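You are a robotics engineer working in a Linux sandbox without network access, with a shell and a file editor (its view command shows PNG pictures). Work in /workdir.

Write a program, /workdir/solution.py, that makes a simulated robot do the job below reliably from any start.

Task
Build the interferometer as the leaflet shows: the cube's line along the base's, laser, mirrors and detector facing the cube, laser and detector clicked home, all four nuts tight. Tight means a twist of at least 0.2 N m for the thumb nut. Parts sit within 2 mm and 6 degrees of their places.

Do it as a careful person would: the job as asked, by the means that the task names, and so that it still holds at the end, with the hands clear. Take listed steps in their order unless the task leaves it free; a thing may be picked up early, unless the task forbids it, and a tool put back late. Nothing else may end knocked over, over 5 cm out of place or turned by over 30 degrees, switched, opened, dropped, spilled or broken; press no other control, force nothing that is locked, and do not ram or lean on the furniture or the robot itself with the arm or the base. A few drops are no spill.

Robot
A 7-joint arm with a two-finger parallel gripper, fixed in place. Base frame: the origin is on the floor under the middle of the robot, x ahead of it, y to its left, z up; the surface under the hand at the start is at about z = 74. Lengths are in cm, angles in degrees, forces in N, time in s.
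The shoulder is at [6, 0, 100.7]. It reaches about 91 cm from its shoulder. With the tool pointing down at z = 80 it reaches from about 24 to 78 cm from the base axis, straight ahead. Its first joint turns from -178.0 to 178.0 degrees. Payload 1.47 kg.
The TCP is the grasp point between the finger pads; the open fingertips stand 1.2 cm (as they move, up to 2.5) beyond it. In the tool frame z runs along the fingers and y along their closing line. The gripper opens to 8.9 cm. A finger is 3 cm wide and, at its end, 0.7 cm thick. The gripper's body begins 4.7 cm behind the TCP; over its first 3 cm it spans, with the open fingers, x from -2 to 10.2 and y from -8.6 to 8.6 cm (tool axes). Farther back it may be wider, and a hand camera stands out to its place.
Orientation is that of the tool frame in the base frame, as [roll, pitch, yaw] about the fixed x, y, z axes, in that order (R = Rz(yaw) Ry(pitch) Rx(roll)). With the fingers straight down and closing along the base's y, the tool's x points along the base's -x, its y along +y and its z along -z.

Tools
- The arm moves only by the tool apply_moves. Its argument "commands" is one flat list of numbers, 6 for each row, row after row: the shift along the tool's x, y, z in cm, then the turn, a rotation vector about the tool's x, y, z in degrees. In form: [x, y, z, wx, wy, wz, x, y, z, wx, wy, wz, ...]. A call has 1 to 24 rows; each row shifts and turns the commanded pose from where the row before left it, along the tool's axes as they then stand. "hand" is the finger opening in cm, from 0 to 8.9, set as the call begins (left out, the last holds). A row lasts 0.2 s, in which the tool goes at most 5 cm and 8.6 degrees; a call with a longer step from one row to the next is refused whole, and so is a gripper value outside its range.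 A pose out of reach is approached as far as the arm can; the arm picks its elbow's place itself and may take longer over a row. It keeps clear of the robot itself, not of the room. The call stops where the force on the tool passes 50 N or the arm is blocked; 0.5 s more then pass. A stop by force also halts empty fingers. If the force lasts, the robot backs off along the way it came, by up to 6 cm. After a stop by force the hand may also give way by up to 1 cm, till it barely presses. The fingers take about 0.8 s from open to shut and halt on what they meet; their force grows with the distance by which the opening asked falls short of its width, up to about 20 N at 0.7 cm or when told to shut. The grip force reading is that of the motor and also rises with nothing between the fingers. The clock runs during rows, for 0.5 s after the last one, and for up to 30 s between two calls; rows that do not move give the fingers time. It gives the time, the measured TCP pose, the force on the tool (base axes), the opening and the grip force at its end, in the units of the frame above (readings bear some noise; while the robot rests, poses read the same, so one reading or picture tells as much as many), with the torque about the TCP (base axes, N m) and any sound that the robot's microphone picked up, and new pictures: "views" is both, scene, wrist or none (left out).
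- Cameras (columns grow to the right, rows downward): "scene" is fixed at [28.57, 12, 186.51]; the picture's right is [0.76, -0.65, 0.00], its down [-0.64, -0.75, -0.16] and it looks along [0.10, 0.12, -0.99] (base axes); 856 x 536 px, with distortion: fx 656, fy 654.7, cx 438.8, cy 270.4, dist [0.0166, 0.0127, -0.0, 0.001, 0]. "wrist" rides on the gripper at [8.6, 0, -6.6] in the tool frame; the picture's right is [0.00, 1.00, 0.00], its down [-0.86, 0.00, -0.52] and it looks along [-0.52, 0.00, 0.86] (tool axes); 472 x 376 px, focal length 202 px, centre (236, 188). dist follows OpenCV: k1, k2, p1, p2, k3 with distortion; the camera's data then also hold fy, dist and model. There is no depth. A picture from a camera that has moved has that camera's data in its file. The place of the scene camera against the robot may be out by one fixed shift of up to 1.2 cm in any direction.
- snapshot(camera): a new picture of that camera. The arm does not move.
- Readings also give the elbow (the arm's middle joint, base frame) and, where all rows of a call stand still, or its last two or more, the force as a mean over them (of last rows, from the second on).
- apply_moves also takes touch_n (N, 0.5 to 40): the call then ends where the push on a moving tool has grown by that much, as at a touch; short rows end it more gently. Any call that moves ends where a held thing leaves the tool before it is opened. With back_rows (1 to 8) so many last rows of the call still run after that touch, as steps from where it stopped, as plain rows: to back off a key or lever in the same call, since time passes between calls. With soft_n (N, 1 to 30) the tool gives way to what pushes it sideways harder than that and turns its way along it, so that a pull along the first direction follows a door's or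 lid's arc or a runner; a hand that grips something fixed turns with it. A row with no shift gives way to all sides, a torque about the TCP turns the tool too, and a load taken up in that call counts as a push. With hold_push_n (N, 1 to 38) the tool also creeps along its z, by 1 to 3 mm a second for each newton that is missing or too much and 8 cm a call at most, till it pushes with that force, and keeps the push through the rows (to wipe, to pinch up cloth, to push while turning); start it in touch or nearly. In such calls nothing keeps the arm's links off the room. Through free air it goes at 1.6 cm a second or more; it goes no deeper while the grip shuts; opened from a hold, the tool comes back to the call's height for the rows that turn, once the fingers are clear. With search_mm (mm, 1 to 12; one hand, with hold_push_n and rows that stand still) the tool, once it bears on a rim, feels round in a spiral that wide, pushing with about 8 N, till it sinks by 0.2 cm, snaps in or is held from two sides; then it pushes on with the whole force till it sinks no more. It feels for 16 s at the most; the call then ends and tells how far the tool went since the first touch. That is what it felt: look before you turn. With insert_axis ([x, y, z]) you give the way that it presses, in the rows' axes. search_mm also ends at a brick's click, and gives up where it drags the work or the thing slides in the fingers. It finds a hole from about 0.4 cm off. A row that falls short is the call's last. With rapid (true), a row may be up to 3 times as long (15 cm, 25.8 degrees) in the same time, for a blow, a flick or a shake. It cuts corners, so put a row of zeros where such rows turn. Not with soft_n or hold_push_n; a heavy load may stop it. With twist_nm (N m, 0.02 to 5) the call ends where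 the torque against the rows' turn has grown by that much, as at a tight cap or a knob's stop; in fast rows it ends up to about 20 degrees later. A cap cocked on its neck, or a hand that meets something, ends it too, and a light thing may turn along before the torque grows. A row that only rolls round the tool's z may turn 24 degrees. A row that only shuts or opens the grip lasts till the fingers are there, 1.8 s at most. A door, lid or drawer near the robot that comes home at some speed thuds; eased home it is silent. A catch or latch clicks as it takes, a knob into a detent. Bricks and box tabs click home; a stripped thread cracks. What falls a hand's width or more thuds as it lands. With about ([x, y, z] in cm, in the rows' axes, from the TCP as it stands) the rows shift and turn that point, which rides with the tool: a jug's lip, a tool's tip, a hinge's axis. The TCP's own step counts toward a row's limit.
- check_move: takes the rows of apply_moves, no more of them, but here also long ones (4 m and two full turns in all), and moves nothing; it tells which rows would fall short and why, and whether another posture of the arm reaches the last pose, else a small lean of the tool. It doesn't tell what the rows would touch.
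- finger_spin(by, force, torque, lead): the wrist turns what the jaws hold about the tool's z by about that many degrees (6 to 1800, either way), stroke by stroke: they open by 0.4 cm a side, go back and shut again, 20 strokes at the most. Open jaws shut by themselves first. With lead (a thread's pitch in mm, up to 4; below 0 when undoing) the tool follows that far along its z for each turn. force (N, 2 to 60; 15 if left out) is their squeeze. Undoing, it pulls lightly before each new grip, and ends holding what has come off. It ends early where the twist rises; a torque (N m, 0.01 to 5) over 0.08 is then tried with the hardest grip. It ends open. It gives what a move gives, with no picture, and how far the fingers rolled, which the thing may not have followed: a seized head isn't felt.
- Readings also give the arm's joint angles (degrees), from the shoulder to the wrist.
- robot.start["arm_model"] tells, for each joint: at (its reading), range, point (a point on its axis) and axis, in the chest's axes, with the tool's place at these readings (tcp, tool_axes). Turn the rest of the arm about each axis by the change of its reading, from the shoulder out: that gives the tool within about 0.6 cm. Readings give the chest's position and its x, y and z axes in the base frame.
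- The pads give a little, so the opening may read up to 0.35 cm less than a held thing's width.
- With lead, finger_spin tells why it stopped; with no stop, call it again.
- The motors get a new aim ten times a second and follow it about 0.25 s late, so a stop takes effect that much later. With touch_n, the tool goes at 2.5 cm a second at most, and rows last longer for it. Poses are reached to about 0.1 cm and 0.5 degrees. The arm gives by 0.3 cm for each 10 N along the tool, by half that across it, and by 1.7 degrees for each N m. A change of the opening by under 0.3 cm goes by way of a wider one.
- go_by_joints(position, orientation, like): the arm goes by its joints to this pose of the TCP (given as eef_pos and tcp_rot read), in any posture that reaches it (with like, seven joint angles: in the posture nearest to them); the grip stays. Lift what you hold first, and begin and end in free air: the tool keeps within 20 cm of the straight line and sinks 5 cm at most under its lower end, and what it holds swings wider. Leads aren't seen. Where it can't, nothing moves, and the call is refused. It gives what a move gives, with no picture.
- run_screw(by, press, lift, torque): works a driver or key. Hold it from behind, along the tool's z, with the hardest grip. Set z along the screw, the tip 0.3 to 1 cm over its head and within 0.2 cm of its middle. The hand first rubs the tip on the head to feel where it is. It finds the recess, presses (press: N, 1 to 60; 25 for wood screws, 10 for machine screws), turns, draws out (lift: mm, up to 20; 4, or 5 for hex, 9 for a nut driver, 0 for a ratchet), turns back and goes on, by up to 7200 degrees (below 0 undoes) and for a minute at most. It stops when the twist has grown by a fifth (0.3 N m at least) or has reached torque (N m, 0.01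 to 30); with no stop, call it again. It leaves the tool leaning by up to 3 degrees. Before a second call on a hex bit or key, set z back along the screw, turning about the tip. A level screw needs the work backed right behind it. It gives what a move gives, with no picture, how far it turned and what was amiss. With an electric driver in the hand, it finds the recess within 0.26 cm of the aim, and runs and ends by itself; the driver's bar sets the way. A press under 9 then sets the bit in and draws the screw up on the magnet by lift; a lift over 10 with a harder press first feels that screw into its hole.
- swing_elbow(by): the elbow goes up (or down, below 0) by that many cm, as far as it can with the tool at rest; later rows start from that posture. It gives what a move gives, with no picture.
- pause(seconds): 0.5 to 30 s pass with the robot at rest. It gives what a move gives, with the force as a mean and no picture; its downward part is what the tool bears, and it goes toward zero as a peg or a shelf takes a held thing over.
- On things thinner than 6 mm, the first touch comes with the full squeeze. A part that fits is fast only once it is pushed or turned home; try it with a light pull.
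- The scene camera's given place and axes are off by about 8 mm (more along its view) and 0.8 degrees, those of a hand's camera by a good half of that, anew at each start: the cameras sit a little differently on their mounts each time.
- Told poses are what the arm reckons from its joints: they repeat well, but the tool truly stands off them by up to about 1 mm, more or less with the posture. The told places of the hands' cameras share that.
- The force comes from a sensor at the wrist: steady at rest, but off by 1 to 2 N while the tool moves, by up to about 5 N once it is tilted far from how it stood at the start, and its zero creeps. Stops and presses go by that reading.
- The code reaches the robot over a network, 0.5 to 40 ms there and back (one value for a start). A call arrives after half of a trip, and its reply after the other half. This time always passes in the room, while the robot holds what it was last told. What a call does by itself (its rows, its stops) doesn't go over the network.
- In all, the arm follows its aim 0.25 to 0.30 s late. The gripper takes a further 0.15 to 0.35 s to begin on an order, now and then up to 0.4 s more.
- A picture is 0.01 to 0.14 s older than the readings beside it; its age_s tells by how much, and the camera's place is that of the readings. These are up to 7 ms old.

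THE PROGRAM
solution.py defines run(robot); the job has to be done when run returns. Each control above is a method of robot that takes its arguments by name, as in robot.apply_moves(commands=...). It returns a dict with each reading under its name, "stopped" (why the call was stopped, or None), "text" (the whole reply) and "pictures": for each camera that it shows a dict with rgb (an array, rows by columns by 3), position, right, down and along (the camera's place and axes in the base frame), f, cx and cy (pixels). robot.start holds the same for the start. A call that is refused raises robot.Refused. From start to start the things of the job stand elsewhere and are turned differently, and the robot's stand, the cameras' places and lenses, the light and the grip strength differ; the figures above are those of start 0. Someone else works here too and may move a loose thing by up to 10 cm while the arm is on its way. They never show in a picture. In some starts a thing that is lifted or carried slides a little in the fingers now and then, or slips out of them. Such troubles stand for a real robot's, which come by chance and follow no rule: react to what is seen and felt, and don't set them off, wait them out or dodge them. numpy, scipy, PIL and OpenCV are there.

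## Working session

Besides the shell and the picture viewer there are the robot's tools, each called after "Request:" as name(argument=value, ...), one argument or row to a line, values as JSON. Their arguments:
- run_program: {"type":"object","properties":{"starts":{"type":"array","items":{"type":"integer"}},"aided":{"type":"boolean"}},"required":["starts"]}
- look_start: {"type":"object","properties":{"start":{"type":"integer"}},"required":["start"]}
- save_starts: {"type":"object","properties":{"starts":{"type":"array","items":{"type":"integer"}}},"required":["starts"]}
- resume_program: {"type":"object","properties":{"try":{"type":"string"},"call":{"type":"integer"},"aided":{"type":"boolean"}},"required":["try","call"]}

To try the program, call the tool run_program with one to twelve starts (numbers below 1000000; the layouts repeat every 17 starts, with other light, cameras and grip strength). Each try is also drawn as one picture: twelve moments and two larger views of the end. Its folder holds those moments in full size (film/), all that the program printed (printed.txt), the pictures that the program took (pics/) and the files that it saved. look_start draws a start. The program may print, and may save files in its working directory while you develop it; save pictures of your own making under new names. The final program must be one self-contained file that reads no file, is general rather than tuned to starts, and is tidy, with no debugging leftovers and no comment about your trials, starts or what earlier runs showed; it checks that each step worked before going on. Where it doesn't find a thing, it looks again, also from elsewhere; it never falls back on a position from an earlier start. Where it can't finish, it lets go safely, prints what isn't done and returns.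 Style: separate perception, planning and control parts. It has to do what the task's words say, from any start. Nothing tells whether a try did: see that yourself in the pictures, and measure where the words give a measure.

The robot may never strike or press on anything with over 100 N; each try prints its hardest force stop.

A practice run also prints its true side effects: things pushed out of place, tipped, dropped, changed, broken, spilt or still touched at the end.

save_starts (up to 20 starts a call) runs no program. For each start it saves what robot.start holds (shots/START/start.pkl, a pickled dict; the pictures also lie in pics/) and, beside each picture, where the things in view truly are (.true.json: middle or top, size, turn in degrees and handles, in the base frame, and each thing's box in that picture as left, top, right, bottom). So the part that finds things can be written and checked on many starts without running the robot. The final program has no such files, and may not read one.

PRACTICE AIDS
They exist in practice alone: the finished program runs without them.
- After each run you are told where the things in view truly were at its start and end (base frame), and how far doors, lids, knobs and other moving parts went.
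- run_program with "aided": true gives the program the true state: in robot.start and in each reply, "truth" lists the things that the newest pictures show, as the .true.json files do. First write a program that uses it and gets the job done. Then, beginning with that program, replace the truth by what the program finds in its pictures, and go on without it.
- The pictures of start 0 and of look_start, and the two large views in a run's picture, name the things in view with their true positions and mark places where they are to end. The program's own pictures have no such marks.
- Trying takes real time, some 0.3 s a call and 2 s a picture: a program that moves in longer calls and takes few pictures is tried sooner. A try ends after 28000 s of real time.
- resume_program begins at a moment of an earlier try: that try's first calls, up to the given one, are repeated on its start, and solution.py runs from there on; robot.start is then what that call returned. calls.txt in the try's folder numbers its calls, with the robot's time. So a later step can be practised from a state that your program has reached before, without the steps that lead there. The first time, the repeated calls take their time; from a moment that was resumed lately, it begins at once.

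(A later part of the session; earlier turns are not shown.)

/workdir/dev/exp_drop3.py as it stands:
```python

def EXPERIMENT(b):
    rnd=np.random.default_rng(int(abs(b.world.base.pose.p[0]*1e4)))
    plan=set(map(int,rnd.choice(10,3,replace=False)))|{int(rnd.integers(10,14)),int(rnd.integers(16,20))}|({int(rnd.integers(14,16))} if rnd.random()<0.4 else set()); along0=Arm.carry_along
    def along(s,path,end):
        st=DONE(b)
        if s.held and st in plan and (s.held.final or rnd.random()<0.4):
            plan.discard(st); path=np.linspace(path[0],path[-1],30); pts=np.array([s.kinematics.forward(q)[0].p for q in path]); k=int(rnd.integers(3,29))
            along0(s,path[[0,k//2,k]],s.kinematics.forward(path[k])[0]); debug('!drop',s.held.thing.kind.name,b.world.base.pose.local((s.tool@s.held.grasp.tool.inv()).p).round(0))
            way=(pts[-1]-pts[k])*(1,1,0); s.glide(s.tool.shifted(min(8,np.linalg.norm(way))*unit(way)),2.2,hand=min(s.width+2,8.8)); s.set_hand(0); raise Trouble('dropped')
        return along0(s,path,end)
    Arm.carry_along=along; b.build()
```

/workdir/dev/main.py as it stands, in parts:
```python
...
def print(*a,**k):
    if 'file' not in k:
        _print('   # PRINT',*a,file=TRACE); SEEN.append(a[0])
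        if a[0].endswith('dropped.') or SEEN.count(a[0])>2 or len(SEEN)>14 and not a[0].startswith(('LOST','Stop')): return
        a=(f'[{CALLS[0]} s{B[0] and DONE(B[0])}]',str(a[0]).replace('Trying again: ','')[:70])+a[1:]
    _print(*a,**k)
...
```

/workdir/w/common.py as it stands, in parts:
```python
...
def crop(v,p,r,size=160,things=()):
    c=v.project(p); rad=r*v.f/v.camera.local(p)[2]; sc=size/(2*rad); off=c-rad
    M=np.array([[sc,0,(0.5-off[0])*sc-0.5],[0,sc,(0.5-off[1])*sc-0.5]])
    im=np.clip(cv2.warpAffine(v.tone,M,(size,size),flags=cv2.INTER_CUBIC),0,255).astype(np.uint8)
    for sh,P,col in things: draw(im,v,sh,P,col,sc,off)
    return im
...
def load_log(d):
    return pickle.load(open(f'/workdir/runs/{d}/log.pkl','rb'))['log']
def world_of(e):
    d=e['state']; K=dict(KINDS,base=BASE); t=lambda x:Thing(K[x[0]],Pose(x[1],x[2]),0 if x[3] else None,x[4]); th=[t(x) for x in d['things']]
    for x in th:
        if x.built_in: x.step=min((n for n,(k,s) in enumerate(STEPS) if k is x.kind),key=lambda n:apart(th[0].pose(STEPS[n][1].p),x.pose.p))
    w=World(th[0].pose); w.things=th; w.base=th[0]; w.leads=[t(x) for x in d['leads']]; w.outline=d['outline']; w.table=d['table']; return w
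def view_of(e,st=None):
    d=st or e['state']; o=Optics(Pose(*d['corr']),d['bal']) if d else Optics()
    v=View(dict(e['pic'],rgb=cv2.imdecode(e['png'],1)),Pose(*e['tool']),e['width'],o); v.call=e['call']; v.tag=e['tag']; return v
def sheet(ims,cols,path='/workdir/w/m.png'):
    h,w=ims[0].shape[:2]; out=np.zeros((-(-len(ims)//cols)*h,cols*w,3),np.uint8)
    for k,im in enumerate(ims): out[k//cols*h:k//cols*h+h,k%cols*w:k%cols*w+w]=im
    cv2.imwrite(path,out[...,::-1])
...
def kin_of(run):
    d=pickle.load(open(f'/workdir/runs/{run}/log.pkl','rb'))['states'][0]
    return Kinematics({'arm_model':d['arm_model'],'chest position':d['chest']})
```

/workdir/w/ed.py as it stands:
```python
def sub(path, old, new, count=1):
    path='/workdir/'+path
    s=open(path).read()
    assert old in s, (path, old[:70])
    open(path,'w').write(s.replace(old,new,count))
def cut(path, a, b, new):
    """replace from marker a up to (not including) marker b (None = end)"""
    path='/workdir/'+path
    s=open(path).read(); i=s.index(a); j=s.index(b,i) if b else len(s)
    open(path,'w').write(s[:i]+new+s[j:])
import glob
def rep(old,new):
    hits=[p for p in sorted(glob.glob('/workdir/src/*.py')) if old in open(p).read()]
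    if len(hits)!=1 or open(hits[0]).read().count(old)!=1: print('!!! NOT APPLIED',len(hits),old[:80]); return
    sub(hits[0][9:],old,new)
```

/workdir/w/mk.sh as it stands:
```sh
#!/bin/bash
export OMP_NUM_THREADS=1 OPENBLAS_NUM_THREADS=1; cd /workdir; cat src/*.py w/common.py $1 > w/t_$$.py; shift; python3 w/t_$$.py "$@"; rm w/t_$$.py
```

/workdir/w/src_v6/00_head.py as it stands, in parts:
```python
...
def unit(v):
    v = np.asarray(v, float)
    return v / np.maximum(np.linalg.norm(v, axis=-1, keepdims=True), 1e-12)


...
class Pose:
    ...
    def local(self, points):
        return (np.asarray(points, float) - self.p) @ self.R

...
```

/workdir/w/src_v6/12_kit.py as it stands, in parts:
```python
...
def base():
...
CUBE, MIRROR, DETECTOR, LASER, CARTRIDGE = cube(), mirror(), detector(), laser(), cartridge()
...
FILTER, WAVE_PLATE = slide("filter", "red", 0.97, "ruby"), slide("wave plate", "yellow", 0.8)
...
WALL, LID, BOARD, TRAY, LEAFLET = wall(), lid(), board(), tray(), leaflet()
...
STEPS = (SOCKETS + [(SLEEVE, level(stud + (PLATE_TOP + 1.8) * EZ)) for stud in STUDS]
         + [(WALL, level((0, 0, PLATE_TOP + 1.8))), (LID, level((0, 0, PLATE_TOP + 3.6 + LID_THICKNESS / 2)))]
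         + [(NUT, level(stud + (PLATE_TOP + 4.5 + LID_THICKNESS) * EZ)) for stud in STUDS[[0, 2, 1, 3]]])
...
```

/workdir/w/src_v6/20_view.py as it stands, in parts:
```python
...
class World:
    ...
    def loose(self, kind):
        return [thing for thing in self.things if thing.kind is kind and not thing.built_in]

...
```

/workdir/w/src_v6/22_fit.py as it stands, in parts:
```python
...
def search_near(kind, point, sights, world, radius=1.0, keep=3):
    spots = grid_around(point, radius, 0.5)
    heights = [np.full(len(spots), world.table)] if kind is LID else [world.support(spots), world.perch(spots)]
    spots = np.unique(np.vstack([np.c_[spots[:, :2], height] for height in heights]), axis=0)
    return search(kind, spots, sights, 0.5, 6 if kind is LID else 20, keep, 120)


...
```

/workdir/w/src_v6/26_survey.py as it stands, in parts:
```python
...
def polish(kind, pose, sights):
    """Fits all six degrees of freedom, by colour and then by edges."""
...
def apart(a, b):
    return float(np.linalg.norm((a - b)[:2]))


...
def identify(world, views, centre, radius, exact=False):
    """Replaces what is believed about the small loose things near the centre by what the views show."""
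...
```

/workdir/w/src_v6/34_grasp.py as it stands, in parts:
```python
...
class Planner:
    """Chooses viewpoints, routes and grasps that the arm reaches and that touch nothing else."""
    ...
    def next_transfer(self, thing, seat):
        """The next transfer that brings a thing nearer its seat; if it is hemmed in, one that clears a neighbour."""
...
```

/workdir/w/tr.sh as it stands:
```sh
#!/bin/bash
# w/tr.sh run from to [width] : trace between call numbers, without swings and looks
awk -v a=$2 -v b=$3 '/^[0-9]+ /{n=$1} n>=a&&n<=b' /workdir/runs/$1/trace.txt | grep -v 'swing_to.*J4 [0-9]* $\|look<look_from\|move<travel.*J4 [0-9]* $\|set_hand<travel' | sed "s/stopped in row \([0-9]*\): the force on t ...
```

Request:
run_program(
  starts=[212,213,214,215,216,217,218,219,220,221,223,225],
)

```text
start 212: the simulator could not run this start; take another

start 213: the program ran to its end; ended at 3622 s after 1299 calls; force stops 0; side effects: none; picture: runs/023_start213/film.png
truly, at the start (base frame, cm): beam splitter cube middle [39.4, 32.9, 75.1], turned -2.0 degrees; aperture slide middle [35.3, 18.6, 75.4], turned 104.0 degrees; lens slide middle [32.9, 34.8, 74.4], turned 63.0 degrees; mirror mount middle [29.6, 22.3, 75.4], turned -43.0 degrees; mirror mount middle [21.3, 26.6, 76.2], turned -128.0 degrees; wave plate slide middle [10.3, 53.8, 75.4], turned 79.0 degrees; filter slide middle [31.4, 15.5, 75.4], turned 27.0 degrees; drying cartridge middle [26.9, 44.3, 75.3], turned 82.0 degrees; housing wall middle [38.1, 50.7, 75.8], turned -40.0 degrees; clear lid middle [78.9, 8.1, 75.3], turned -47.0 degrees; corner sleeve middle [76.9, -18.0, 75.8], turned 105.0 degrees; corner sleeve middle [69.1, -6.8, 76.2],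 turned -176.0 degrees; corner sleeve middle [44.0, 12.1, 75.8], turned 14.0 degrees; corner sleeve middle [55.6, -12.4, 75.8], turned -146.0 degrees; laser module middle [38.1, 12.3, 75.3], turned -111.0 degrees; detector module middle [19.3, 50.4, 75.4], turned -154.0 degrees
truly, at the end (base frame, cm): beam splitter cube middle [52.3, 20.4, 76.9], turned -45.0 degrees; aperture slide middle [47.7, 25.1, 77.2], turned -45.0 degrees; lens slide middle [49.5, 23.2, 77.2], turned 135.0 degrees; mirror mount middle [55.9, 16.9, 77.2], turned -44.0 degrees; mirror mount middle [56.6, 24.6, 77.2], turned 45.0 degrees; wave plate slide middle [54.5, 22.6, 77.2], turned 45.0 degrees; filter slide middle [50.0, 18.1, 77.2], turned 45.0 degrees; drying cartridge middle [50.0, 29.5, 77.1], turned -24.0 degrees; housing wall middle [50.5, 22.3, 77.2], turned -45.0 degrees; clear lid middle [50.6, 22.2, 80.4], turned -45.0 degrees; corner sleeve middle [48.1, 35.1, 77.2], turned -91.0 degrees; corner sleeve middle [63.3, 19.8, 77.2], turned 82.0 degrees; corner sleeve middle [37.7, 24.8, 77.2], turned -77.0 degrees; corner sleeve middle [53.0, 9.4, 77.2], turned -131.0 degrees; laser module middle [45.4, 27.3, 77.1], turned -45.0 degrees; detector module middle [48.2, 16.2, 77.2], turned -46.0 degrees
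[129] !drop mirror [-18.  -6.   8.]
[212] !drop detector [-4. -2.  6.]
[320 s5] a move ended early: stopped in row 3: the force on the tool changed by
[326 s5] something is in the way where the lens was to be set down.
[391 s5] a move ended early: stopped in row 1: the held thing left the tool; th
[490] !drop aperture [-6. -5.  7.]
[668 s10] carrying was broken off: stopped in row 19: the held thing left the to
[774] !drop sleeve [ 17. -11.   7.]
[968] !drop lid [2. 2. 7.]
[1173] !drop nut [31. -4.  7.]
[1299] ==== end done 20 t 3622 real 5754

start 214: the simulator could not run this start; take another

start 215: the program ran to its end; ended at 1479 s after 692 calls; force stops 0; side effects: none; picture: runs/023_start215/film.png
truly, at the start (base frame, cm): beam splitter cube middle [13.3, 45.6, 75.1], turned 102.0 degrees; aperture slide middle [40.3, 42.6, 74.4], turned 158.0 degrees; lens slide middle [35.8, 25.7, 75.4], turned 38.0 degrees; mirror mount middle [33.3, 31.1, 75.4], turned 178.0 degrees; mirror mount middle [69.5, 40.3, 75.4], turned -125.0 degrees; wave plate slide middle [41.4, 15.6, 75.4], turned 53.0 degrees; filter slide middle [43.2, 54.1, 75.4], turned -70.0 degrees; drying cartridge middle [38.2, 28.4, 75.3], turned 125.0 degrees; housing wall middle [29.1, 65.4, 75.8], turned -54.0 degrees; clear lid middle [85.1, 21.4, 75.3], turned -129.0 degrees; corner sleeve middle [50.7, 16.6, 75.8], turned 163.0 degrees; corner sleeve middle [75.2, -11.1, 75.8], turned 163.0 degrees; corner sleeve middle [62.6, -7.2, 75.8], turned -21.0 degrees; corner sleeve middle [72.0, 6.1, 76.2], turned -27.0 degrees; laser module middle [38.1, 22.5, 75.3], turned -136.0 degrees; detector module middle [48.1, 48.5, 75.4], turned 105.0 degrees
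truly, at the end (base frame, cm): beam splitter cube middle [55.9, 31.1, 76.9], turned 134.0 degrees; aperture slide middle [51.3, 35.7, 77.2], turned -45.0 degrees; lens slide middle [53.1, 33.9, 77.2], turned -46.0 degrees; mirror mount middle [60.2, 35.3, 77.2], turned 45.0 degrees; mirror mount middle [59.5, 27.5, 77.2], turned -45.0 degrees; filter slide middle [51.3, 39.8, 76.8], turned 22.0 degrees; drying cartridge middle [53.6, 40.2, 77.2], turned -126.0 degrees; housing wall middle [29.1, 65.4, 75.8], turned -54.0 degrees; clear lid middle [85.1, 21.4, 75.3], turned -129.0 degrees; corner sleeve middle [75.2, -11.1, 75.8], turned 163.0 degrees; corner sleeve middle [62.6, -7.2, 75.8], turned -21.0 degrees; corner sleeve middle [72.0, 6.1, 76.2], turned -27.0 degrees; laser module middle [49.0, 38.0, 77.1], turned -45.0 degrees; detector module middle [51.8, 26.9, 77.3], turned -45.0 degrees; thumb nut middle [61.0, 3.7, 75.1], turned -58.0 degrees; thumb nut middle [82.6, 0.3, 74.7], turned -179.0 degrees
[147] !drop mirror [-11. -10.   7.]
[421] !drop aperture [-51. -11.   4.]
[552] !drop filter [-8.  3.  6.]
[579 s8] no way to take hold of the filter.
[587 s8] no way to take hold of the filter.
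[691 s8] LOST the filter could not be built in
[692] ==== end done 8 t 1479 real 3318

start 216: the simulator could not run this start; take another

start 217: the simulator could not run this start; take another

start 218: the program ran to its end; ended at 3596 s after 1354 calls; force stops 0; side effects: none; picture: runs/023_start218/film.png
truly, at the start (base frame, cm): beam splitter cube middle [-0.5, 57.0, 75.1], turned 133.0 degrees; aperture slide middle [31.1, 20.7, 75.4], turned 42.0 degrees; lens slide middle [40.1, 48.9, 75.4], turned -79.0 degrees; mirror mount middle [18.1, 29.1, 75.4], turned -148.0 degrees; mirror mount middle [24.4, 27.8, 75.4], turned 12.0 degrees; wave plate slide middle [6.2, 56.4, 76.2], turned 108.0 degrees; filter slide middle [25.1, 38.6, 74.4], turned 48.0 degrees; drying cartridge middle [16.9, 70.0, 75.3], turned 133.0 degrees; housing wall middle [28.1, 61.3, 75.8], turned -47.0 degrees; clear lid middle [63.0, 19.2, 75.3], turned -45.0 degrees; corner sleeve middle [27.9, 23.9, 75.8], turned -15.0 degrees; corner sleeve middle [40.4, 15.5, 75.8], turned -48.0 degrees; corner sleeve middle [36.1, 19.2, 75.8], turned -15.0 degrees; corner sleeve middle [59.7, -4.5, 76.2], turned -173.0 degrees; laser module middle [47.6, 44.6, 75.3], turned -42.0 degrees; detector module middle [6.4, 38.8, 75.4], turned -19.0 degrees
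truly, at the end (base frame, cm): beam splitter cube middle [41.7, 31.1, 76.9], turned 135.0 degrees; aperture slide middle [37.0, 35.7, 77.2], turned -45.0 degrees; lens slide middle [38.9, 33.9, 77.2], turned -45.0 degrees; mirror mount middle [45.9, 35.3, 77.2], turned 45.0 degrees; mirror mount middle [45.3, 27.5, 77.2], turned -45.0 degrees; wave plate slide middle [43.9, 33.3, 77.2], turned 45.0 degrees; filter slide middle [39.4, 28.7, 77.2], turned -135.0 degrees; drying cartridge middle [39.3, 40.1, 77.1], turned 28.0 degrees; housing wall middle [39.9, 32.9, 77.2], turned -45.0 degrees; clear lid middle [39.9, 32.9, 80.4], turned -45.0 degrees; corner sleeve middle [27.1, 35.3, 77.2], turned -156.0 degrees; corner sleeve middle [52.7, 30.4, 77.2], turned -82.0 degrees; corner sleeve middle [37.4, 45.7, 77.2], turned 141.0 degrees; laser module middle [34.8, 38.0, 77.1], turned -45.0 degrees; detector module middle [37.6, 26.9, 77.2], turned -45.0 degrees; thumb nut middle [52.7, 30.4, 80.2], turned 51.0 degrees
[169] !drop detector [-13.  -9.   8.]
[308] !drop laser [-6.  5.  6.]
[368 s4] the laser is no longer where it was.
[474] !drop aperture [  1. -11.   7.]
[768] !drop sleeve [-8. -9.  7.]
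[1060] !drop nut [19. -2.  7.]
[1183 s19] a move ended early: stopped in row 5: the force on the tool changed by
[1189 s19] the nut could not be lifted.
[1211 s19] a move ended early: stopped in row 5: the force on the tool changed by
[1217 s19] the nut could not be lifted.
[1354] ==== end done 20 t 3596 real 5672

start 219: the simulator could not run this start; take another

start 220: the program ran to its end; ended at 749 s after 392 calls; force stops 0; side effects: none; picture: runs/023_start220/film.png
truly, at the start (base frame, cm): beam splitter cube middle [31.9, 20.7, 75.1], turned -40.0 degrees; aperture slide middle [6.0, 64.8, 75.4], turned 30.0 degrees; lens slide middle [11.5, 38.0, 75.4], turned -77.0 degrees; mirror mount middle [5.7, 46.6, 74.9], turned -114.0 degrees; mirror mount middle [18.7, 30.8, 75.4], turned -52.0 degrees; wave plate slide middle [36.9, 48.2, 75.4], turned -85.0 degrees; filter slide middle [31.5, 38.2, 75.4], turned 129.0 degrees; drying cartridge middle [28.6, 23.4, 75.3], turned -132.0 degrees; housing wall middle [36.6, 72.3, 75.8], turned -4.0 degrees; clear lid middle [72.9, 17.3, 75.3], turned -41.0 degrees; corner sleeve middle [65.2, -13.8, 75.8], turned -45.0 degrees; corner sleeve middle [56.9, -6.1, 75.8], turned 35.0 degrees; corner sleeve middle [67.0, 0.2, 76.2], turned -175.0 degrees; corner sleeve middle [51.5, 5.6, 76.2], turned 157.0 degrees; laser module middle [9.2, 55.3, 75.8], turned -90.0 degrees; detector module middle [17.2, 34.5, 75.4], turned 56.0 degrees
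truly, at the end (base frame, cm): beam splitter cube middle [48.9, 31.1, 76.9], turned -45.0 degrees; aperture slide middle [6.0, 64.8, 75.4], turned 30.0 degrees; lens slide middle [11.5, 38.0, 75.4], turned -77.0 degrees; mirror mount middle [52.4, 27.5, 77.2], turned -45.0 degrees; mirror mount middle [33.9, 31.3, 75.5], turned 175.0 degrees; wave plate slide middle [36.9, 48.2, 75.4], turned -85.0 degrees; filter slide middle [31.5, 38.2, 75.4], turned 129.0 degrees; drying cartridge middle [28.6, 23.4, 75.3], turned -132.0 degrees; housing wall middle [36.6, 72.3, 75.8], turned -4.0 degrees; clear lid middle [72.9, 17.3, 75.3], turned -41.0 degrees; corner sleeve middle [65.2, -13.8, 75.8], turned -45.0 degrees; corner sleeve middle [56.9, -6.1, 75.8], turned 35.0 degrees; corner sleeve middle [67.0, 0.2, 76.2], turned -175.0 degrees; corner sleeve middle [51.5, 5.6, 76.2], turned 157.0 degrees; laser module middle [9.2, 55.3, 75.8], turned -90.0 degrees; detector module middle [17.2, 34.5, 75.4], turned 56.0 degrees
[95] !drop mirror [-15. -15.   7.]
[226 s2] The mirror is not where it was thought to be; looking over the bench a
[295 s2] The mirror is not where it was thought to be; looking over the bench a
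[391 s2] LOST the mirror was not found
[392] ==== end done 2 t 749 real 2755

start 221: the program ran to its end; ended at 3780 s after 1463 calls; force stops 0; side effects: none; picture: runs/023_start221/film.png
truly, at the start (base frame, cm): beam splitter cube middle [22.3, 58.4, 75.1], turned 139.0 degrees; lens slide middle [15.3, 36.9, 75.4], turned -31.0 degrees; mirror mount middle [35.1, 34.1, 74.9], turned -10.0 degrees; mirror mount middle [17.9, 33.5, 74.9], turned -135.0 degrees; wave plate slide middle [26.2, 42.4, 76.2], turned -16.0 degrees; filter slide middle [34.6, 41.4, 74.4], turned -169.0 degrees; drying cartridge middle [24.6, 50.1, 75.1], turned -45.0 degrees; housing wall middle [37.5, 53.0, 75.8], turned -50.0 degrees; clear lid middle [73.0, 14.3, 75.3], turned -49.0 degrees; corner sleeve middle [32.3, 24.5, 75.8], turned -38.0 degrees; corner sleeve middle [63.1, 35.8, 75.8], turned 38.0 degrees; corner sleeve middle [55.4, 3.7, 76.2], turned -71.0 degrees; corner sleeve middle [69.7, -13.7, 75.8], turned -172.0 degrees; laser module middle [20.8, 44.9, 76.1], turned -142.0 degrees; detector module middle [39.5, 22.5, 75.4], turned -83.0 degrees; thumb nut middle [43.6, 17.4, 74.7], turned 111.0 degrees
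truly, at the end (base frame, cm): beam splitter cube middle [52.4, 27.5, 76.9], turned 135.0 degrees; aperture slide middle [47.7, 32.1, 77.2], turned 135.0 degrees; lens slide middle [49.5, 30.3, 77.2], turned -45.0 degrees; mirror mount middle [55.9, 23.9, 77.2], turned -45.0 degrees; mirror mount middle [56.6, 31.7, 77.2], turned 45.0 degrees; wave plate slide middle [54.6, 29.6, 77.2], turned 45.0 degrees; filter slide middle [50.0, 25.1, 77.2], turned 45.0 degrees; drying cartridge middle [49.9, 36.5, 77.1], turned 31.0 degrees; housing wall middle [50.5, 29.3, 77.2], turned 135.0 degrees; clear lid middle [50.6, 29.4, 80.4], turned -45.0 degrees; corner sleeve middle [37.7, 31.8, 77.2], turned 167.0 degrees; corner sleeve middle [48.0, 42.1, 77.2], turned 11.0 degrees; corner sleeve middle [53.0, 16.5, 77.2], turned 150.0 degrees; corner sleeve middle [63.4, 26.8, 77.2], turned -59.0 degrees; laser module middle [45.4, 34.4, 77.1], turned -45.0 degrees; detector module middle [48.2, 23.3, 77.2], turned -45.0 degrees
[61] !drop cube [-9.  4.  6.]
[132 s0] The cube is not where it was thought to be; looking over the bench aga
[312 s1] the mirror is no longer where it was.
[398] !drop mirror [-42.  -3.   8.]
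[722] !drop filter [-59. -13.   6.]
[921] !drop sleeve [ 6. 11.  6.]
[1261] !drop nut [  7. -14.   6.]
[1463] ==== end done 20 t 3780 real 5599

start 223: the simulator could not run this start; take another

start 225: the simulator could not run this start; take another
```

```bash
cd /workdir; ls -d runs/023*; ls runs/023_start212 runs/021_start142 2>&1 | head; df -h /workdir | tail -1; du -sh runs; free -m
```

```text
runs/023_start212
runs/023_start213
runs/023_start214
runs/023_start215
runs/023_start216
runs/023_start217
runs/023_start218
runs/023_start219
runs/023_start220
runs/023_start221
runs/023_start223
runs/023_start225
runs/021_start142:
pics
printed.txt
solution.py
trace.txt

runs/023_start212:
pics
printed.txt
solution.py
/dev/vda        252G   12G   70G  15% /
9.7G	runs
               total        used        free      shared  buff/cache   available
Mem:            3984         378        3419          13         439        3606
Swap:              0           0           0
```

```bash
cd /workdir && for s in 023_start212 023_start214 023_start216 023_start217 023_start219 023_start223 023_start225 021_start142; do echo "== $s: $(ls runs/$s | tr '\n' ' ') pics $(ls runs/$s/pics | wc -l) last $(ls -l --time-style=+%H:%M runs/$s/pics | tail -1 | awk '{print $6,$7}')"; tail -2 runs/$s/printed.txt | cut -c1-200; tail -1 runs/$s/trace.txt 2>/dev/null | cut -c1-200; done; ls -l --time-style=+%H:%M runs/023_start213 runs/023_start215 runs/023_start220| grep "log.pkl\|solution"
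```

```text
== 023_start212: pics printed.txt solution.py trace.txt  pics 200 last 00:00 383_wrist.png
[201] !drop laser [ -3. -10.   6.]
299 532 glide<move<aim {'touch_n': 8} 1 [46.39, -2.81, 83.13] e [0.02, 0.03, 0.02] [0.0, -0.1, 0.2]
== 023_start214: pics printed.txt solution.py trace.txt  pics 188 last 00:00 345_wrist.png
[270] !drop detector [-38.  11.   7.]
[295 s3] no way to take hold of the detector.
298 530 swing_to<swing_along<travel  0 [24.41, 70.06, 81.57] e [-0.01, 0.01, -0.05] [0.1, 0.1, 100.3]
== 023_start216: pics printed.txt solution.py trace.txt  pics 204 last 00:00 373_wrist.png
[137 s1] apply_moves was refused: row 2 steps farther than a row can; nothing m
[295] !drop detector [-8. -7.  8.]
302 513 look<look<look_from {'views': 'wrist'}
== 023_start217: pics printed.txt solution.py trace.txt  pics 164 last 00:00 328_wrist.png
[99] !drop mirror [ 4. -8.  8.]
[210 s2] apply_moves was refused: row 2 steps farther than a row can; nothing m
258 466 swing_to<swing_along<travel  0 [26.0, 49.95, 85.65] e [28.73, -8.53, 4.78] [-0.0, 0.8, -179.9]
== 023_start219: pics printed.txt solution.py trace.txt  pics 210 last 00:00 349_wrist.png
[245 s3] carrying was broken off: stopped in row 22: the held thing left the to
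[274 s3] The detector is not where it was thought to be; looking over the bench
295
== 023_start223: pics printed.txt solution.py trace.txt  pics 216 last 00:00 351_wrist.png
[238] !drop detector [-11.   7.   9.]
[272 s3] The detector is not where it was thought to be; looking over the bench
304 523 look<look<look_from
== 023_start225: pics printed.txt solution.py trace.txt  pics 174 last 00:00 323_wrist.png
[78] !drop cube [-4. -8.  6.]
253 457 glide<back_off<let_go  1 [67.32, -2.58, 83.24] e [0.0, 0.03, 0.03] [0.0, 0.0, 0.0] F [0.0, 0.5, 0.2] [-0.07, -0.01, 0.0] w 3.29 J4 90 
== 021_start142: pics printed.txt solution.py trace.txt  pics 56 last 00:00 081_wrist.png
   # match detector [-21.2   -3.93  -0.4 ] t180 q0.36 e0.35
-rw-r--r-- 1 agent agent 82392964 08:05 log.pkl
-rw-r--r-- 1 agent agent   137542 06:29 solution.py
-rw-r--r-- 1 agent agent 57536317 07:25 log.pkl
-rw-r--r-- 1 agent agent   137542 06:30 solution.py
-rw-r--r-- 1 agent agent 39677047 07:15 log.pkl
-rw-r--r-- 1 agent agent   137542 06:29 solution.py
```

```bash
cd /workdir && sed -i 's/along0(s,path\[\[0,k\/\/2,k\]\],/along0(s,path[:k+1],/' dev/exp_drop3.py && cat w/a2.py && w/mk.sh w/a2.py "023_start215,560,51.3,39.8,76.8" "023_start220,100,33.9,31.3,75.5" && grep -n "match filter" runs/023_start215/trace.txt | tail -4; w/tr.sh 023_start220 95 200 170 | grep "match mirror\|PRINT\|==== step\|plan" | head -30
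```

```text
# crops of a true point in the first views after a call
ims=[]
for spec in sys.argv[1:]:
    run,c0,x,y,z=spec.split(','); L=load_log(run); pt=np.array([x,y,z],float); n=0
    for e in L:
        if e['call']>=int(c0) and n<7:
            v=view_of(e)
            if np.linalg.norm(v.camera.p-pt)<27 and Sight(v,world_of(e),world_of(e).things).shows(pt)>0.6: ims.append(label(crop(v,pt,3.5,200),f'{run[-3:]} {v.call}')); n+=1
    ims+=[np.zeros((200,200,3),np.uint8)]*(7-n)
sheet(ims,7)
983:   # match filter [-6.88  2.91  0.99] t90 q0.91 e0.72 w6.74 ['wave plate 2.81', 'nut 2.26', 'sleeve 1.72'] False
996:   # match filter [-6.87  2.92  0.99] t89 q0.90 e0.73 w6.72 ['nut 2.47', 'sleeve 1.74'] False
1009:   # match filter [-6.87  2.9   0.98] t90 q0.91 e0.71 w6.76 ['wave plate 2.83', 'nut 2.27', 'sleeve 1.73'] False
1022:   # match filter [-6.88  2.9   0.99] t90 q0.92 e0.72 w6.74 ['nut 2.26', 'sleeve 1.97'] False
   # PRINT Trying again: dropped.
   # ==== step 1 mirror t 177 real 203
   # match mirror [ -8.02 -10.28  -1.03] t106 q0.40 e0.28 w2.71 [] False
   # match mirror [ -8.21 -10.15  -1.1 ] t90 q0.40 e0.26 w2.64 ['detector 0.15'] False
   # match mirror [-41.78 -20.31  -1.13] t102 q0.54 e0.54 w5.09 [] False
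   # match mirror [-41.71 -20.4   -1.1 ] t90 q0.49 e0.51 w4.53 [] False
   # match mirror [-41.83 -20.27  -1.12] t90 q0.64 e0.54 w5.83 [] False
   # plan mirror False lean 36 t90 w2.6/3.6 m-1.02 [-2.36 -0.    1.46]
   # ==== step 1 mirror t 270 real 277
   # match mirror [-50.3  -15.17  -0.4 ] t0 q0.40 e0.46 w3.34 [] False
   # plan mirror True lean 0 t0 w2.6/3.6 m1.71 [-0.    0.    1.94]
   # ==== step 2 mirror t 347 real 339
```

View /workdir/w/m.png

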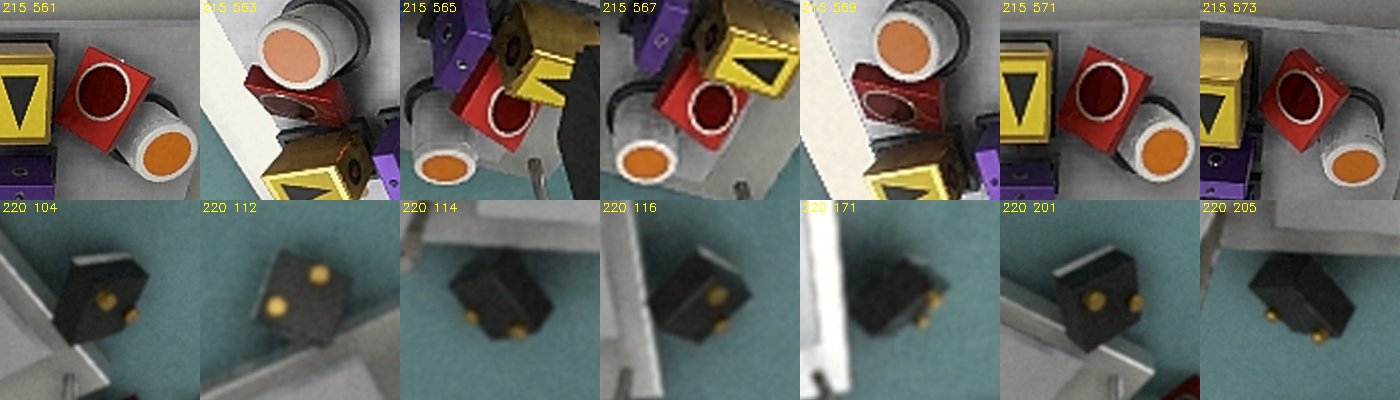

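```bash
cd /workdir && cat src/22_fit.py && sed -n 1,135p src/26_survey.py
```

```text
def colour_scores(shape, places, turns, sights, count=None):
    """For a batch of poses: the pixels that speak for the shape less those against it, and all its pixels."""
    chosen = np.flatnonzero(shape.materials != MATERIAL["any"])
    share = 1.0
    if count and count < len(chosen):
        share = len(chosen) / count
        chosen = np.random.default_rng(0).choice(chosen, count, replace=False)
    points, normals = shape.points[chosen].astype(np.float32), shape.normals[chosen].astype(np.float32)
    offsets, areas = (points * normals).sum(1), (shape.areas[chosen] * share).astype(np.float32)
    materials, which = np.unique(shape.materials[chosen], return_inverse=True)
    scores, seen = np.zeros(len(places)), np.zeros(len(places))
    for start, sight in itertools.product(range(0, len(places), 400), sights):
        view, part = sight.view, slice(start, start + 400)
        if sight is sights[0]:
            rows = 2 * which + (turns[part, 2] @ normals.T > 0.55)
        (width, height), (cx, cy) = view.size, view.centre.astype(np.float32) + 0.5
        R = (sight.camera.R.T @ turns[part]).astype(np.float32)
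        p = sight.camera.local(places[part]).astype(np.float32)
        x, y, z = [R[:, k] @ points.T + p[:, k:k + 1] for k in range(3)]
        scale = np.float32(view.f) / np.maximum(z, 1)
        pixel = (np.clip(y * scale + cy, 0, height - 1).astype(np.int32) * width
                 + np.clip(x * scale + cx, 0, width - 1).astype(np.int32))
        facing = np.maximum(-np.einsum("nij,ni->nj", R, p) @ normals.T - offsets, 0)
        weight = facing * areas * scale * scale * scale * (sight.depth.ravel()[pixel] > np.maximum(z - 0.6, 1))
        scores[part] += (weight * sight.stacked(tuple(materials))[pixel + rows * (width * height)]).sum(1) / view.f
        seen[part] += weight @ (areas > 0) / view.f
    return scores / 100, seen


def climb(shape, pose, sights, spread, rounds=8, count=500, axes=np.eye(3)):
    """Improves the pose's colour score by trying ever smaller random changes (three shifts, three turns)."""
    random, spread = np.random.default_rng(1), np.r_[spread[:3], np.radians(spread[3:])]
    for _ in range(rounds):
        twists = random.normal(size=(24, 6)) * spread @ np.kron(np.eye(2), axes).T
        twists = np.vstack([twists, -twists, np.zeros(6)])
        turns = Rotation.from_rotvec(twists[:, 3:]).as_matrix() @ pose.R
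        scores = colour_scores(shape, pose.p + twists[:, :3], turns, sights, count)[0]
        best = np.argsort(-scores)[:6]
        weights = np.array([6, 4, 3, 2, 1, 1]) * (scores[best] >= scores[-1])
        pose, spread = pose.nudged(weights @ twists[best] / weights.sum()), spread * 0.8
    return pose


@dataclass
class Match:
    """A pose found for a kind of thing, its colour score, and that score per pixel."""
    kind: Kind
    pose: Pose
    score: float
    quality: float
    edges: float = 0.0

    @property
    def merit(self):
        """The score, with found edges and the usual way up counting for it."""
        return self.score * (0.5 + self.edges) * (1.06 if self.pose.tilt < 30 else 1)


def rate(kind, pose, sights):
    scores, seen = colour_scores(kind.shape, pose.p[None], pose.R[None], sights)
    return Match(kind, pose, scores[0], scores[0] / (seen[0] + 10))


def resting_turns(kind, step, ups):
    """The ways in which a kind can lie on a level surface, in steps of yaw."""
    turns = []
    for up in ups:
        span = (kind.period or step) if abs(up[2]) > 0.99 else 360
        turns += list(turn(EZ, np.arange(0, span, step)) @ swing(up, EZ))
    return np.array(turns)


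def grid_around(point, radius, step):
    steps = np.arange(-round(radius / step), round(radius / step) + 1) * step
    return np.array([(point[0] + x, point[1] + y, 0) for x in steps for y in steps if math.hypot(x, y) <= radius + 1e-6])


def search(kind, spots, sights, cell, yaw_step, keep, count, ups=None):
    """The best resting poses of a kind over the spots (points of the surface that it lies on)."""
    turns = resting_turns(kind, yaw_step, ups or kind.ups)
    places = (spots[None] + np.array([kind.rest_height(R) for R in turns])[:, None, None] * EZ).reshape(-1, 3)
    turns = np.repeat(turns, len(spots), axis=0)
    (scores, seen), matches = colour_scores(kind.shape, places, turns, sights, count), []
    if kind is WALL:        # it is so thin that even the nearest pose may miss most of it
        scores = (scores - 300) / (seen + 300)
    while len(matches) < keep and np.isfinite(scores).any():
        best = scores.argmax()
        pose = climb(kind.shape, Pose(places[best], turns[best]), sights, np.array([cell, cell, 0, 0, 0, yaw_step]) * 0.6)
        matches.append(rate(kind, pose, sights))
        if kind.period:
            twins = turns[best] @ turn(EZ, np.arange(0, 360, kind.period))
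            alike = np.einsum("nij,kij->nk", turns, twins).max(1) > 1 + 2 * math.cos(math.radians(2.5 * yaw_step))
        else:
            along = turns[:, :, 2] @ turns[best][:, 2]
            alike = (np.abs(along) if kind.reversible else along) > math.cos(math.radians(2.5 * yaw_step))
        scores[alike & (np.linalg.norm(places - places[best], axis=1) < 4 * cell)] = -np.inf
    return sorted(matches, key=lambda match: -match.merit)


def best_sights(sights, point, count):
    ranked = sorted(((sight.worth(point), k) for k, sight in enumerate(sights)), reverse=True)
    return [sights[k] for worth, k in ranked[:count] if worth > 0]


def search_near(kind, point, sights, world, radius=1.0, keep=3):
    spots = grid_around(point, radius, 0.5)
    heights = [np.full(len(spots), world.table)] if kind is LID else [world.support(spots), world.perch(spots)]
    spots = np.unique(np.vstack([np.c_[spots[:, :2], height] for height in heights]), axis=0)
    return search(kind, spots, sights, 0.5, 6 if kind is LID else 20, keep, 120)


def bench_grid(world, cell, centre=np.zeros(3), radius=np.inf):
    """Points of the bench top round a centre, as a grid along the base's axes."""
    corners = world.base.pose.local(np.c_[world.outline, np.zeros(len(world.outline))])
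    middle = world.base.pose.local(centre)
    low, high = np.maximum(corners.min(0) - 2, middle - radius), np.minimum(corners.max(0) + 2, middle + radius)
    x, y = np.meshgrid(*[np.arange(low[k], max(high[k], low[k] + 2), cell) for k in (0, 1)])
    return world.base.pose(np.dstack([x, y, np.full(x.shape, -DECK_HEIGHT)]))


def blobs(material, sights, world, centre, radius, least=0.08):
    """Places where unexplained pixels of a material gather, the strongest first."""
    grid = bench_grid(world, 0.4, centre, radius + 3)
    grid[..., 2] = world.support(grid)
    best = np.zeros(grid.shape[:2], np.float32)
    for points in (grid + 0.8 * EZ, grid + 2.2 * EZ, np.dstack([grid[..., :2], world.perch(grid) + 1.4])):
        total, weight = np.zeros_like(best), np.zeros_like(best)
        for sight in sights:
            free = sight.view.sample(sight.depth, points) > sight.camera.local(points)[..., 2] - 1
            near = free / (np.sum((points - sight.camera.p) ** 2, axis=2) / 900) ** 2
            total += near * sight.view.sample(sight.evidence(MATERIAL[material]).max(0).clip(0).astype(np.float32), points)
            weight += near
        mean = total / (weight + 0.1) / 100
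        best = np.maximum(best, cv2.GaussianBlur(mean, (0, 0), 1.3) - cv2.GaussianBlur(mean, (0, 0), 6))
    peaks = (best >= cv2.dilate(best, np.ones((7, 7)))) & (best > least) & world.open_to(grid, -1.5)
    peaks &= np.linalg.norm((grid - centre)[..., :2], axis=2) < radius
    return grid[peaks][np.argsort(-best[peaks])]


def match_edges(view, shape, pose, reach, depth=None):
    """For the shape's visible edge points: the points, the picture's normals, the offsets along them
    to the strongest change of colour nearby, and how strong that is."""
    camera = view.camera
    edges = shape.edges @ pose.R.T
    points = edges[:, 0] + pose.p
    facing = np.einsum("nkj,nj->nk", edges[:, 2:], unit(camera.p - points))
    shown = np.where(shape.smooth, facing[:, 0] * facing[:, 1] < 0, facing.max(1) > 0.12)
    pixels = view.project(points)
    shown &= np.all((pixels > reach + 2) & (pixels < np.array(view.size) - reach - 3), axis=1)
    if depth is not None:
        u, v = np.round(pixels[shown]).astype(int).T
        shown[shown] = depth[v, u] > camera.local(points[shown])[:, 2] - 0.3
    points, pixels = points[shown], pixels[shown]
    if not len(points):
        return points, pixels, np.zeros(0), np.zeros(0)
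    along = unit(view.project(points + 0.05 * edges[shown, 1]) - pixels)
    across = along[:, ::-1] * [1, -1]
    steps = np.arange(-reach - 1, reach + 1.01, 0.5)
    profile = 0
    for aside in (-1, 0, 1):
        uv = ((pixels + aside * along)[:, None] + steps[:, None] * across[:, None]).astype(np.float32)
        profile = profile + cv2.remap(view.tone, uv[..., 0], uv[..., 1], cv2.INTER_CUBIC) / 3
    change = np.linalg.norm(profile[:, 2:] - profile[:, :-2], axis=2)
    before, here, after, steps = change[:, :-2], change[:, 1:-1], change[:, 2:], steps[2:-2]
    peaks = here * (here >= before) * (here >= after) * np.exp(-(steps / reach) ** 2)
    pick = np.arange(len(points)), peaks.argmax(1)
    bend = np.minimum(before[pick] - 2 * here[pick] + after[pick], -1e-6)
    offsets = steps[pick[1]] + np.clip(0.25 * (before[pick] - after[pick]) / bend, -0.25, 0.25)
    return points, across, offsets, here[pick] * (peaks[pick] > 0)


def fit_edges(shape, pose, sights, slack, axes=np.eye(3), reaches=(3, 2.5, 2, 1.5, 1.5), faint=7.0):
    """Moves the pose till the shape's edges lie on those of the pictures.

    sights are (view, depth of what may hide the shape); slack is how far the pose may stray, three
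    shifts and three turns along the given axes. Returns the pose and the share of edges found.
    """
    frame = np.kron(np.eye(2), axes)
    stiffness = frame @ np.diag(1 / np.r_[slack[:3], np.radians(slack[3:])] ** 2) @ frame.T
    strayed, support = np.zeros(6), 0.0
    for reach in reaches:
        rows, offsets, strengths = [], [], []
        for view, depth in sights:
            points, across, offset, strength = match_edges(view, shape, pose, reach, depth)
            camera = view.camera
            local = camera.local(points)
            slope = np.c_[across, -(across * local[:, :2]).sum(1) / local[:, 2]] * view.f / local[:, 2:] @ camera.R.T
            rows.append(np.c_[slope, np.cross(points - pose.p, slope)])
            offsets.append(offset)
            strengths.append(strength)
        J, offsets, strengths = np.vstack(rows), np.concatenate(offsets), np.concatenate(strengths)
        if len(J) < 8:
            return pose, 0.0
        trust = np.clip((strengths / faint - 0.5) / 1.5, 0, 1)
        step = np.zeros(6)
        for scale in (1, 0.5, 0.3, 0.25):
            weight = trust / (1 + ((offsets - J @ step) / (scale * reach)) ** 2)
            step = np.linalg.solve(J.T * weight @ J + stiffness, J.T * weight @ offsets - stiffness @ strayed)
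        pose, strayed = pose.nudged(step), strayed + step
        support = float(np.mean(trust * np.exp(-((offsets - J @ step) / 0.7) ** 2)))
    return pose, support


def bench_outline(views, world):
    """The convex outline of the bench top, as far as the views show it."""
    grid = bench_grid(world, 0.3)
    votes, seen = np.zeros((2,) + grid.shape[:2], np.float32)
    for view in views:
        free = (view.hand_depth > 99).astype(np.float32)
        near = (np.sum((grid - view.camera.p) ** 2, axis=2) / 900) ** -2
        votes += near * view.sample(free * (ANY_LIGHT[MATERIAL["bench"]][view.codes] > 1), grid)
        seen += near * view.sample(free, grid)
    top = cv2.morphologyEx((votes > 0.5 * seen + 0.02).astype(np.uint8), cv2.MORPH_OPEN, np.ones((5, 5)))
    _, labels, stats, _ = cv2.connectedComponentsWithStats(top)
    large = (stats[labels, cv2.CC_STAT_AREA] > 1000) & (top > 0)
    if not large.any():
        raise Trouble("the bench top was not seen")
    return cv2.approxPolyDP(cv2.convexHull(grid[large][:, :2].astype(np.float32)), 0.25, True)[:, 0].astype(float)


def with_depth(sights):
    return [(sight.view, sight.depth) for sight in sights]


def edge_match(kind, pose, sights, slack, **options):
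    """The match that fitting the edges leads to."""
    pose, edges = fit_edges(kind.shape, pose, with_depth(sights), slack, faint=kind.faint, **options)
    return replace(rate(kind, pose, sights), edges=edges)


def find_large(kind, sights, world):
    """The best match for a large thing anywhere on the bench."""
    spots = bench_grid(world, 2.0).reshape(-1, 3)
    x, y = world.base.pose.local(spots)[:, :2].T
    spots = spots[(np.abs(x) < 25) & (y > 10) & (y < 40) if kind is LEAFLET else
                  world.open_to(spots, 4) & (world.support(spots) <= world.table)]
    pose = search(kind, spots, sights, 2.0, 15 if kind in (TRAY, BOARD) else 8, 12, 80)[0].pose
    pose = climb(kind.shape, pose, sights, np.array([0.4, 0.4, 0, 0, 0, 2]))
    return edge_match(kind, pose, sights, np.array([0.5, 0.5, 0.01, 0.01, 0.01, 2]))


def settle(kind, pose):
    """The pose with the side that is nearly uppermost turned truly up."""
    ups = np.array(kind.ups) @ pose.R.T
    up = ups[ups[:, 2].argmax()] if kind.period else pose.R[:, 2] * np.sign(pose.R[2, 2])
    if not kind.period and abs(pose.R[2, 2]) < 0.7:
        up = unit(EZ - pose.R[:, 2] * pose.R[2, 2])
    return Pose(pose.p, swing(up, EZ) @ pose.R)


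def polish(kind, pose, sights):
    """Fits all six degrees of freedom, by colour and then by edges."""
    pose = climb(kind.shape, pose, sights, np.array([0.12, 0.12, 0.12, 7, 7, 5]), rounds=10)
    pose, edges = fit_edges(kind.shape, pose, with_depth(sights), np.array([0.2, 0.2, 0.2, 6, 6, 6]))
    if kind.reversible and pose.tilt > 90:
        pose = pose @ Pose(R=turn(EX, 180))
    resting = settle(kind, pose)
    if resting.gap(pose)[1] < 6:
        resting, support = fit_edges(kind.shape, resting, with_depth(sights), np.array([0.2, 0.2, 0.1, 0.01, 0.01, 6]),
                                     reaches=(2, 1.5, 1.5))
        if support > edges - 0.04:
            pose, edges = resting, support
    return replace(rate(kind, pose, sights), edges=edges)


def apart(a, b):
    return float(np.linalg.norm((a - b)[:2]))


def candidates(kind, points, sights, world):
    """For each distinct point, the likeliest resting poses of the kind there and the sights that show them."""
    found, done = [], []
    for point in points:
        near = best_sights(sights, np.r_[point[:2], world.perch(point) + 1.4], 3)
        if near and all(apart(point, other) > 1.2 for other in done):
            done.append(point)
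            options = search_near(kind, point, near, world, keep=2)
            best = options[0]
            if best.quality > 0.03:
                best.edges = fit_edges(kind.shape, best.pose, with_depth(near), np.array([0.2, 0.2, 0.2, 3, 3, 6]))[1]
                found.append((best, near))
    return found


def examine(match, sights, world):
    """The exact pose and posture of a thing that was roughly matched, from close sights."""
    kind = match.kind
    options = search_near(kind, match.pose.p, sights, world, radius=0.5, keep=7)
    options += search(kind, np.array([np.r_[match.pose.p[:2], world.support(match.pose.p) + 0.3]]), sights,
                      0.5, 20, 2, 120, (EZ,))
    return max((polish(kind, option.pose, sights) for option in options), key=lambda option: option.merit)


def weight_of(match, sights):
    """A match's merit per area of the thing that the sights show, to compare matches from different sights."""
    return match.merit / max(sum(sight.worth(match.pose.p) for sight in sights) * sights[0].view.f ** 2, 1)


def identify(world, views, centre, radius, exact=False):
    """Replaces what is believed about the small loose things near the centre by what the views show."""
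    before = [thing for thing in world.things
              if thing.kind in SMALL_KINDS and not thing.built_in and apart(thing.pose.p, centre) < radius]
    world.things = [thing for thing in world.things if thing not in before]
    world.leads = [lead for lead in world.leads if apart(lead.pose.p, centre) > radius / 2]
    sights = [Sight(view, world) for view in views]
    kinds = [kind for kind in SMALL_KINDS if world.wanted(kind)]
    peaks = {tell: blobs(tell, sights, world, centre, radius) for tell in {tell for kind in kinds for tell in kind.tells}}
    rough = []
    for kind in kinds:
        count = 3 if exact else 2 * world.wanted(kind) + 6
        points = [thing.pose.p for thing in before if thing.kind is kind]
        rough += candidates(kind, points + [point for tell in kind.tells for point in peaks[tell][:count]], sights, world)
    rough.sort(key=lambda entry: -weight_of(*entry))
    while rough:
        rivals = [entry for entry in rough if apart(entry[0].pose.p, rough[0][0].pose.p) < 1.5]
        rough = [entry for entry in rough if not any(entry is rival for rival in rivals)]
        if exact and rivals[0][0].quality > 0.08:
            firsts = {match.kind: (match, near) for match, near in rivals[::-1] if match.merit > 0.4 * rivals[0][0].merit}
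            rivals = sorted(((examine(match, near, world), near) for match, near in firsts.values()),
                            key=lambda entry: -weight_of(*entry))
        best = rivals[0][0]
        taken = any(solid.distance(best.pose.p) < 0.1 for thing in world.things for solid in thing.solids
                    if thing.kind is not BASE)
        debug("match", best.kind.name, world.base.pose.local(best.pose.p), f"t{best.pose.tilt:.0f} q{best.quality:.2f} e{best.edges:.2f}",
              f"w{weight_of(*rivals[0]):.2f}", [f"{m.kind.name} {weight_of(m, n):.2f}" for m, n in rivals[1:]], taken)
        like_shadow = "grey" in best.kind.tells and world.on_base(best.pose.p) and best.edges + best.quality / 3 < 0.56
        if not taken and not like_shadow and best.quality > 0.12 and best.edges > (0.3 if exact else 0.15):
            pose = best.pose.raised(max(world.table + best.kind.rest_height(best.pose.R) - best.pose.p[2], 0))
            world.things.append(Thing(best.kind, pose, weight=weight_of(*rivals[0])))
            rivals = rivals[1:]
        if not exact:
            world.leads += [Thing(match.kind, match.pose, weight=weight_of(match, near)) for match, near in rivals]
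    world.leads += [thing for thing in before if apart(thing.pose.p, centre) > radius / 2
                    and all(apart(thing.pose.p, other.pose.p) > 1.5 for other in world.loose(thing.kind))]
```

```bash
cd /workdir && PYTHONPATH=w python3 - <<'E'
from ed import *
rep('''    return max((polish(kind, option.pose, sights) for option in options), key=lambda option: option.merit)
''','''    best = max((polish(kind, option.pose, sights) for option in options), key=lambda option: option.merit)
    if best.edges < 0.42 and best.quality > 0.1:        # it may be propped up on something, any way round
        slants = [unit(up) for up in np.mgrid[-2:3, -2:3, -2:3].reshape(3, -1).T if np.count_nonzero(up) > 1 and np.abs(up).max() == 2]
        options = search_near(kind, best.pose.p, sights, world, radius=0.5, keep=5, ups=slants[::1 if kind.period else 4])
        propped = max((polish(kind, option.pose, sights) for option in options), key=lambda option: option.merit)
        debug("propped", kind.name, f"q{best.quality:.2f} e{best.edges:.2f} m{best.merit:.0f} -> t{propped.pose.tilt:.0f} q{propped.quality:.2f} e{propped.edges:.2f} m{propped.merit:.0f}")
        if propped.merit > 1.15 * best.merit and propped.edges > best.edges + 0.05:
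            best = propped
    return best
''')
rep('''def search_near(kind, point, sights, world, radius=1.0, keep=3):''','''def search_near(kind, point, sights, world, radius=1.0, keep=3, ups=None):''')
rep('''6 if kind is LID else 20, keep, 120)''','''6 if kind is LID else 20, keep, 120, ups)''')
E
cat > w/a3.py <<'E'
def debug(*a):
    if a[0] in('match','propped'): print('    ',*a)
ims=[]
for run,pt,kind,st,c0 in (('023_start220',(33.9,31.3,75.5),MIRROR,2,100),('023_start215',(51.3,39.8,76.8),FILTER,8,560)):
    L=[e for e in load_log(run) if e['call']>c0]
    E=[e for e in L if e['tag'].endswith('inspect')][:3]; W=world_of(E[-1]); V=[view_of(e) for e in E]; p=np.array(pt); print(run,[v.call for v in V],'true',W.base.pose.local(p))
    t0=time.time(); identify(W,V,p,6.5,True); print(round(time.time()-t0))
    th=min(W.loose(kind),key=lambda t:apart(t.pose.p,p),default=None)
    if th:
        ims+=[crop(v,p,3,230,[(kind.shape,th.pose,(0,255,0))]) for v in V]
        try: t0=time.time(); t=Planner(kin_of(run),W).next_transfer(th,STEPS[st][1]); print('  plan',t.thing.kind.name,t.final,round(t.origin.tilt),round(t.goal.tilt),round(time.time()-t0))
        except Trouble as e: print(e)
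sheet(ims,6)
E
w/mk.sh w/a3.py
```

```text
023_start220 [104, 108, 110] true [ -8.09 -10.41  -0.3 ]
     propped mirror q0.40 e0.28 m1411 -> t90 q0.57 e0.51 m2618
     match mirror [ -8.1  -10.39  -0.51] t90 q0.57 e0.51 w4.76 [] False
1
  plan mirror False 90 90 6
023_start215 [561, 563, 565] true [-6.89  2.89  1.07]
     propped sleeve q0.38 e0.31 m1086 -> t90 q0.39 e0.34 m1134
     propped nut q0.50 e0.40 m1445 -> t143 q0.49 e0.41 m1432
     match filter [-6.87  2.93  0.96] t91 q0.87 e0.71 w8.88 ['nut 3.99', 'wave plate 3.68', 'sleeve 2.60'] False
     propped sleeve q0.45 e0.36 m1167 -> t51 q0.41 e0.32 m1125
     match sleeve [-7.45  2.8   0.53] t90 q0.45 e0.36 w3.28 [] True
     match wave plate [-6.96  3.25  0.59] t106 q0.33 e0.43 w2.95 [] True
2
  plan filter False 0 0 9
```

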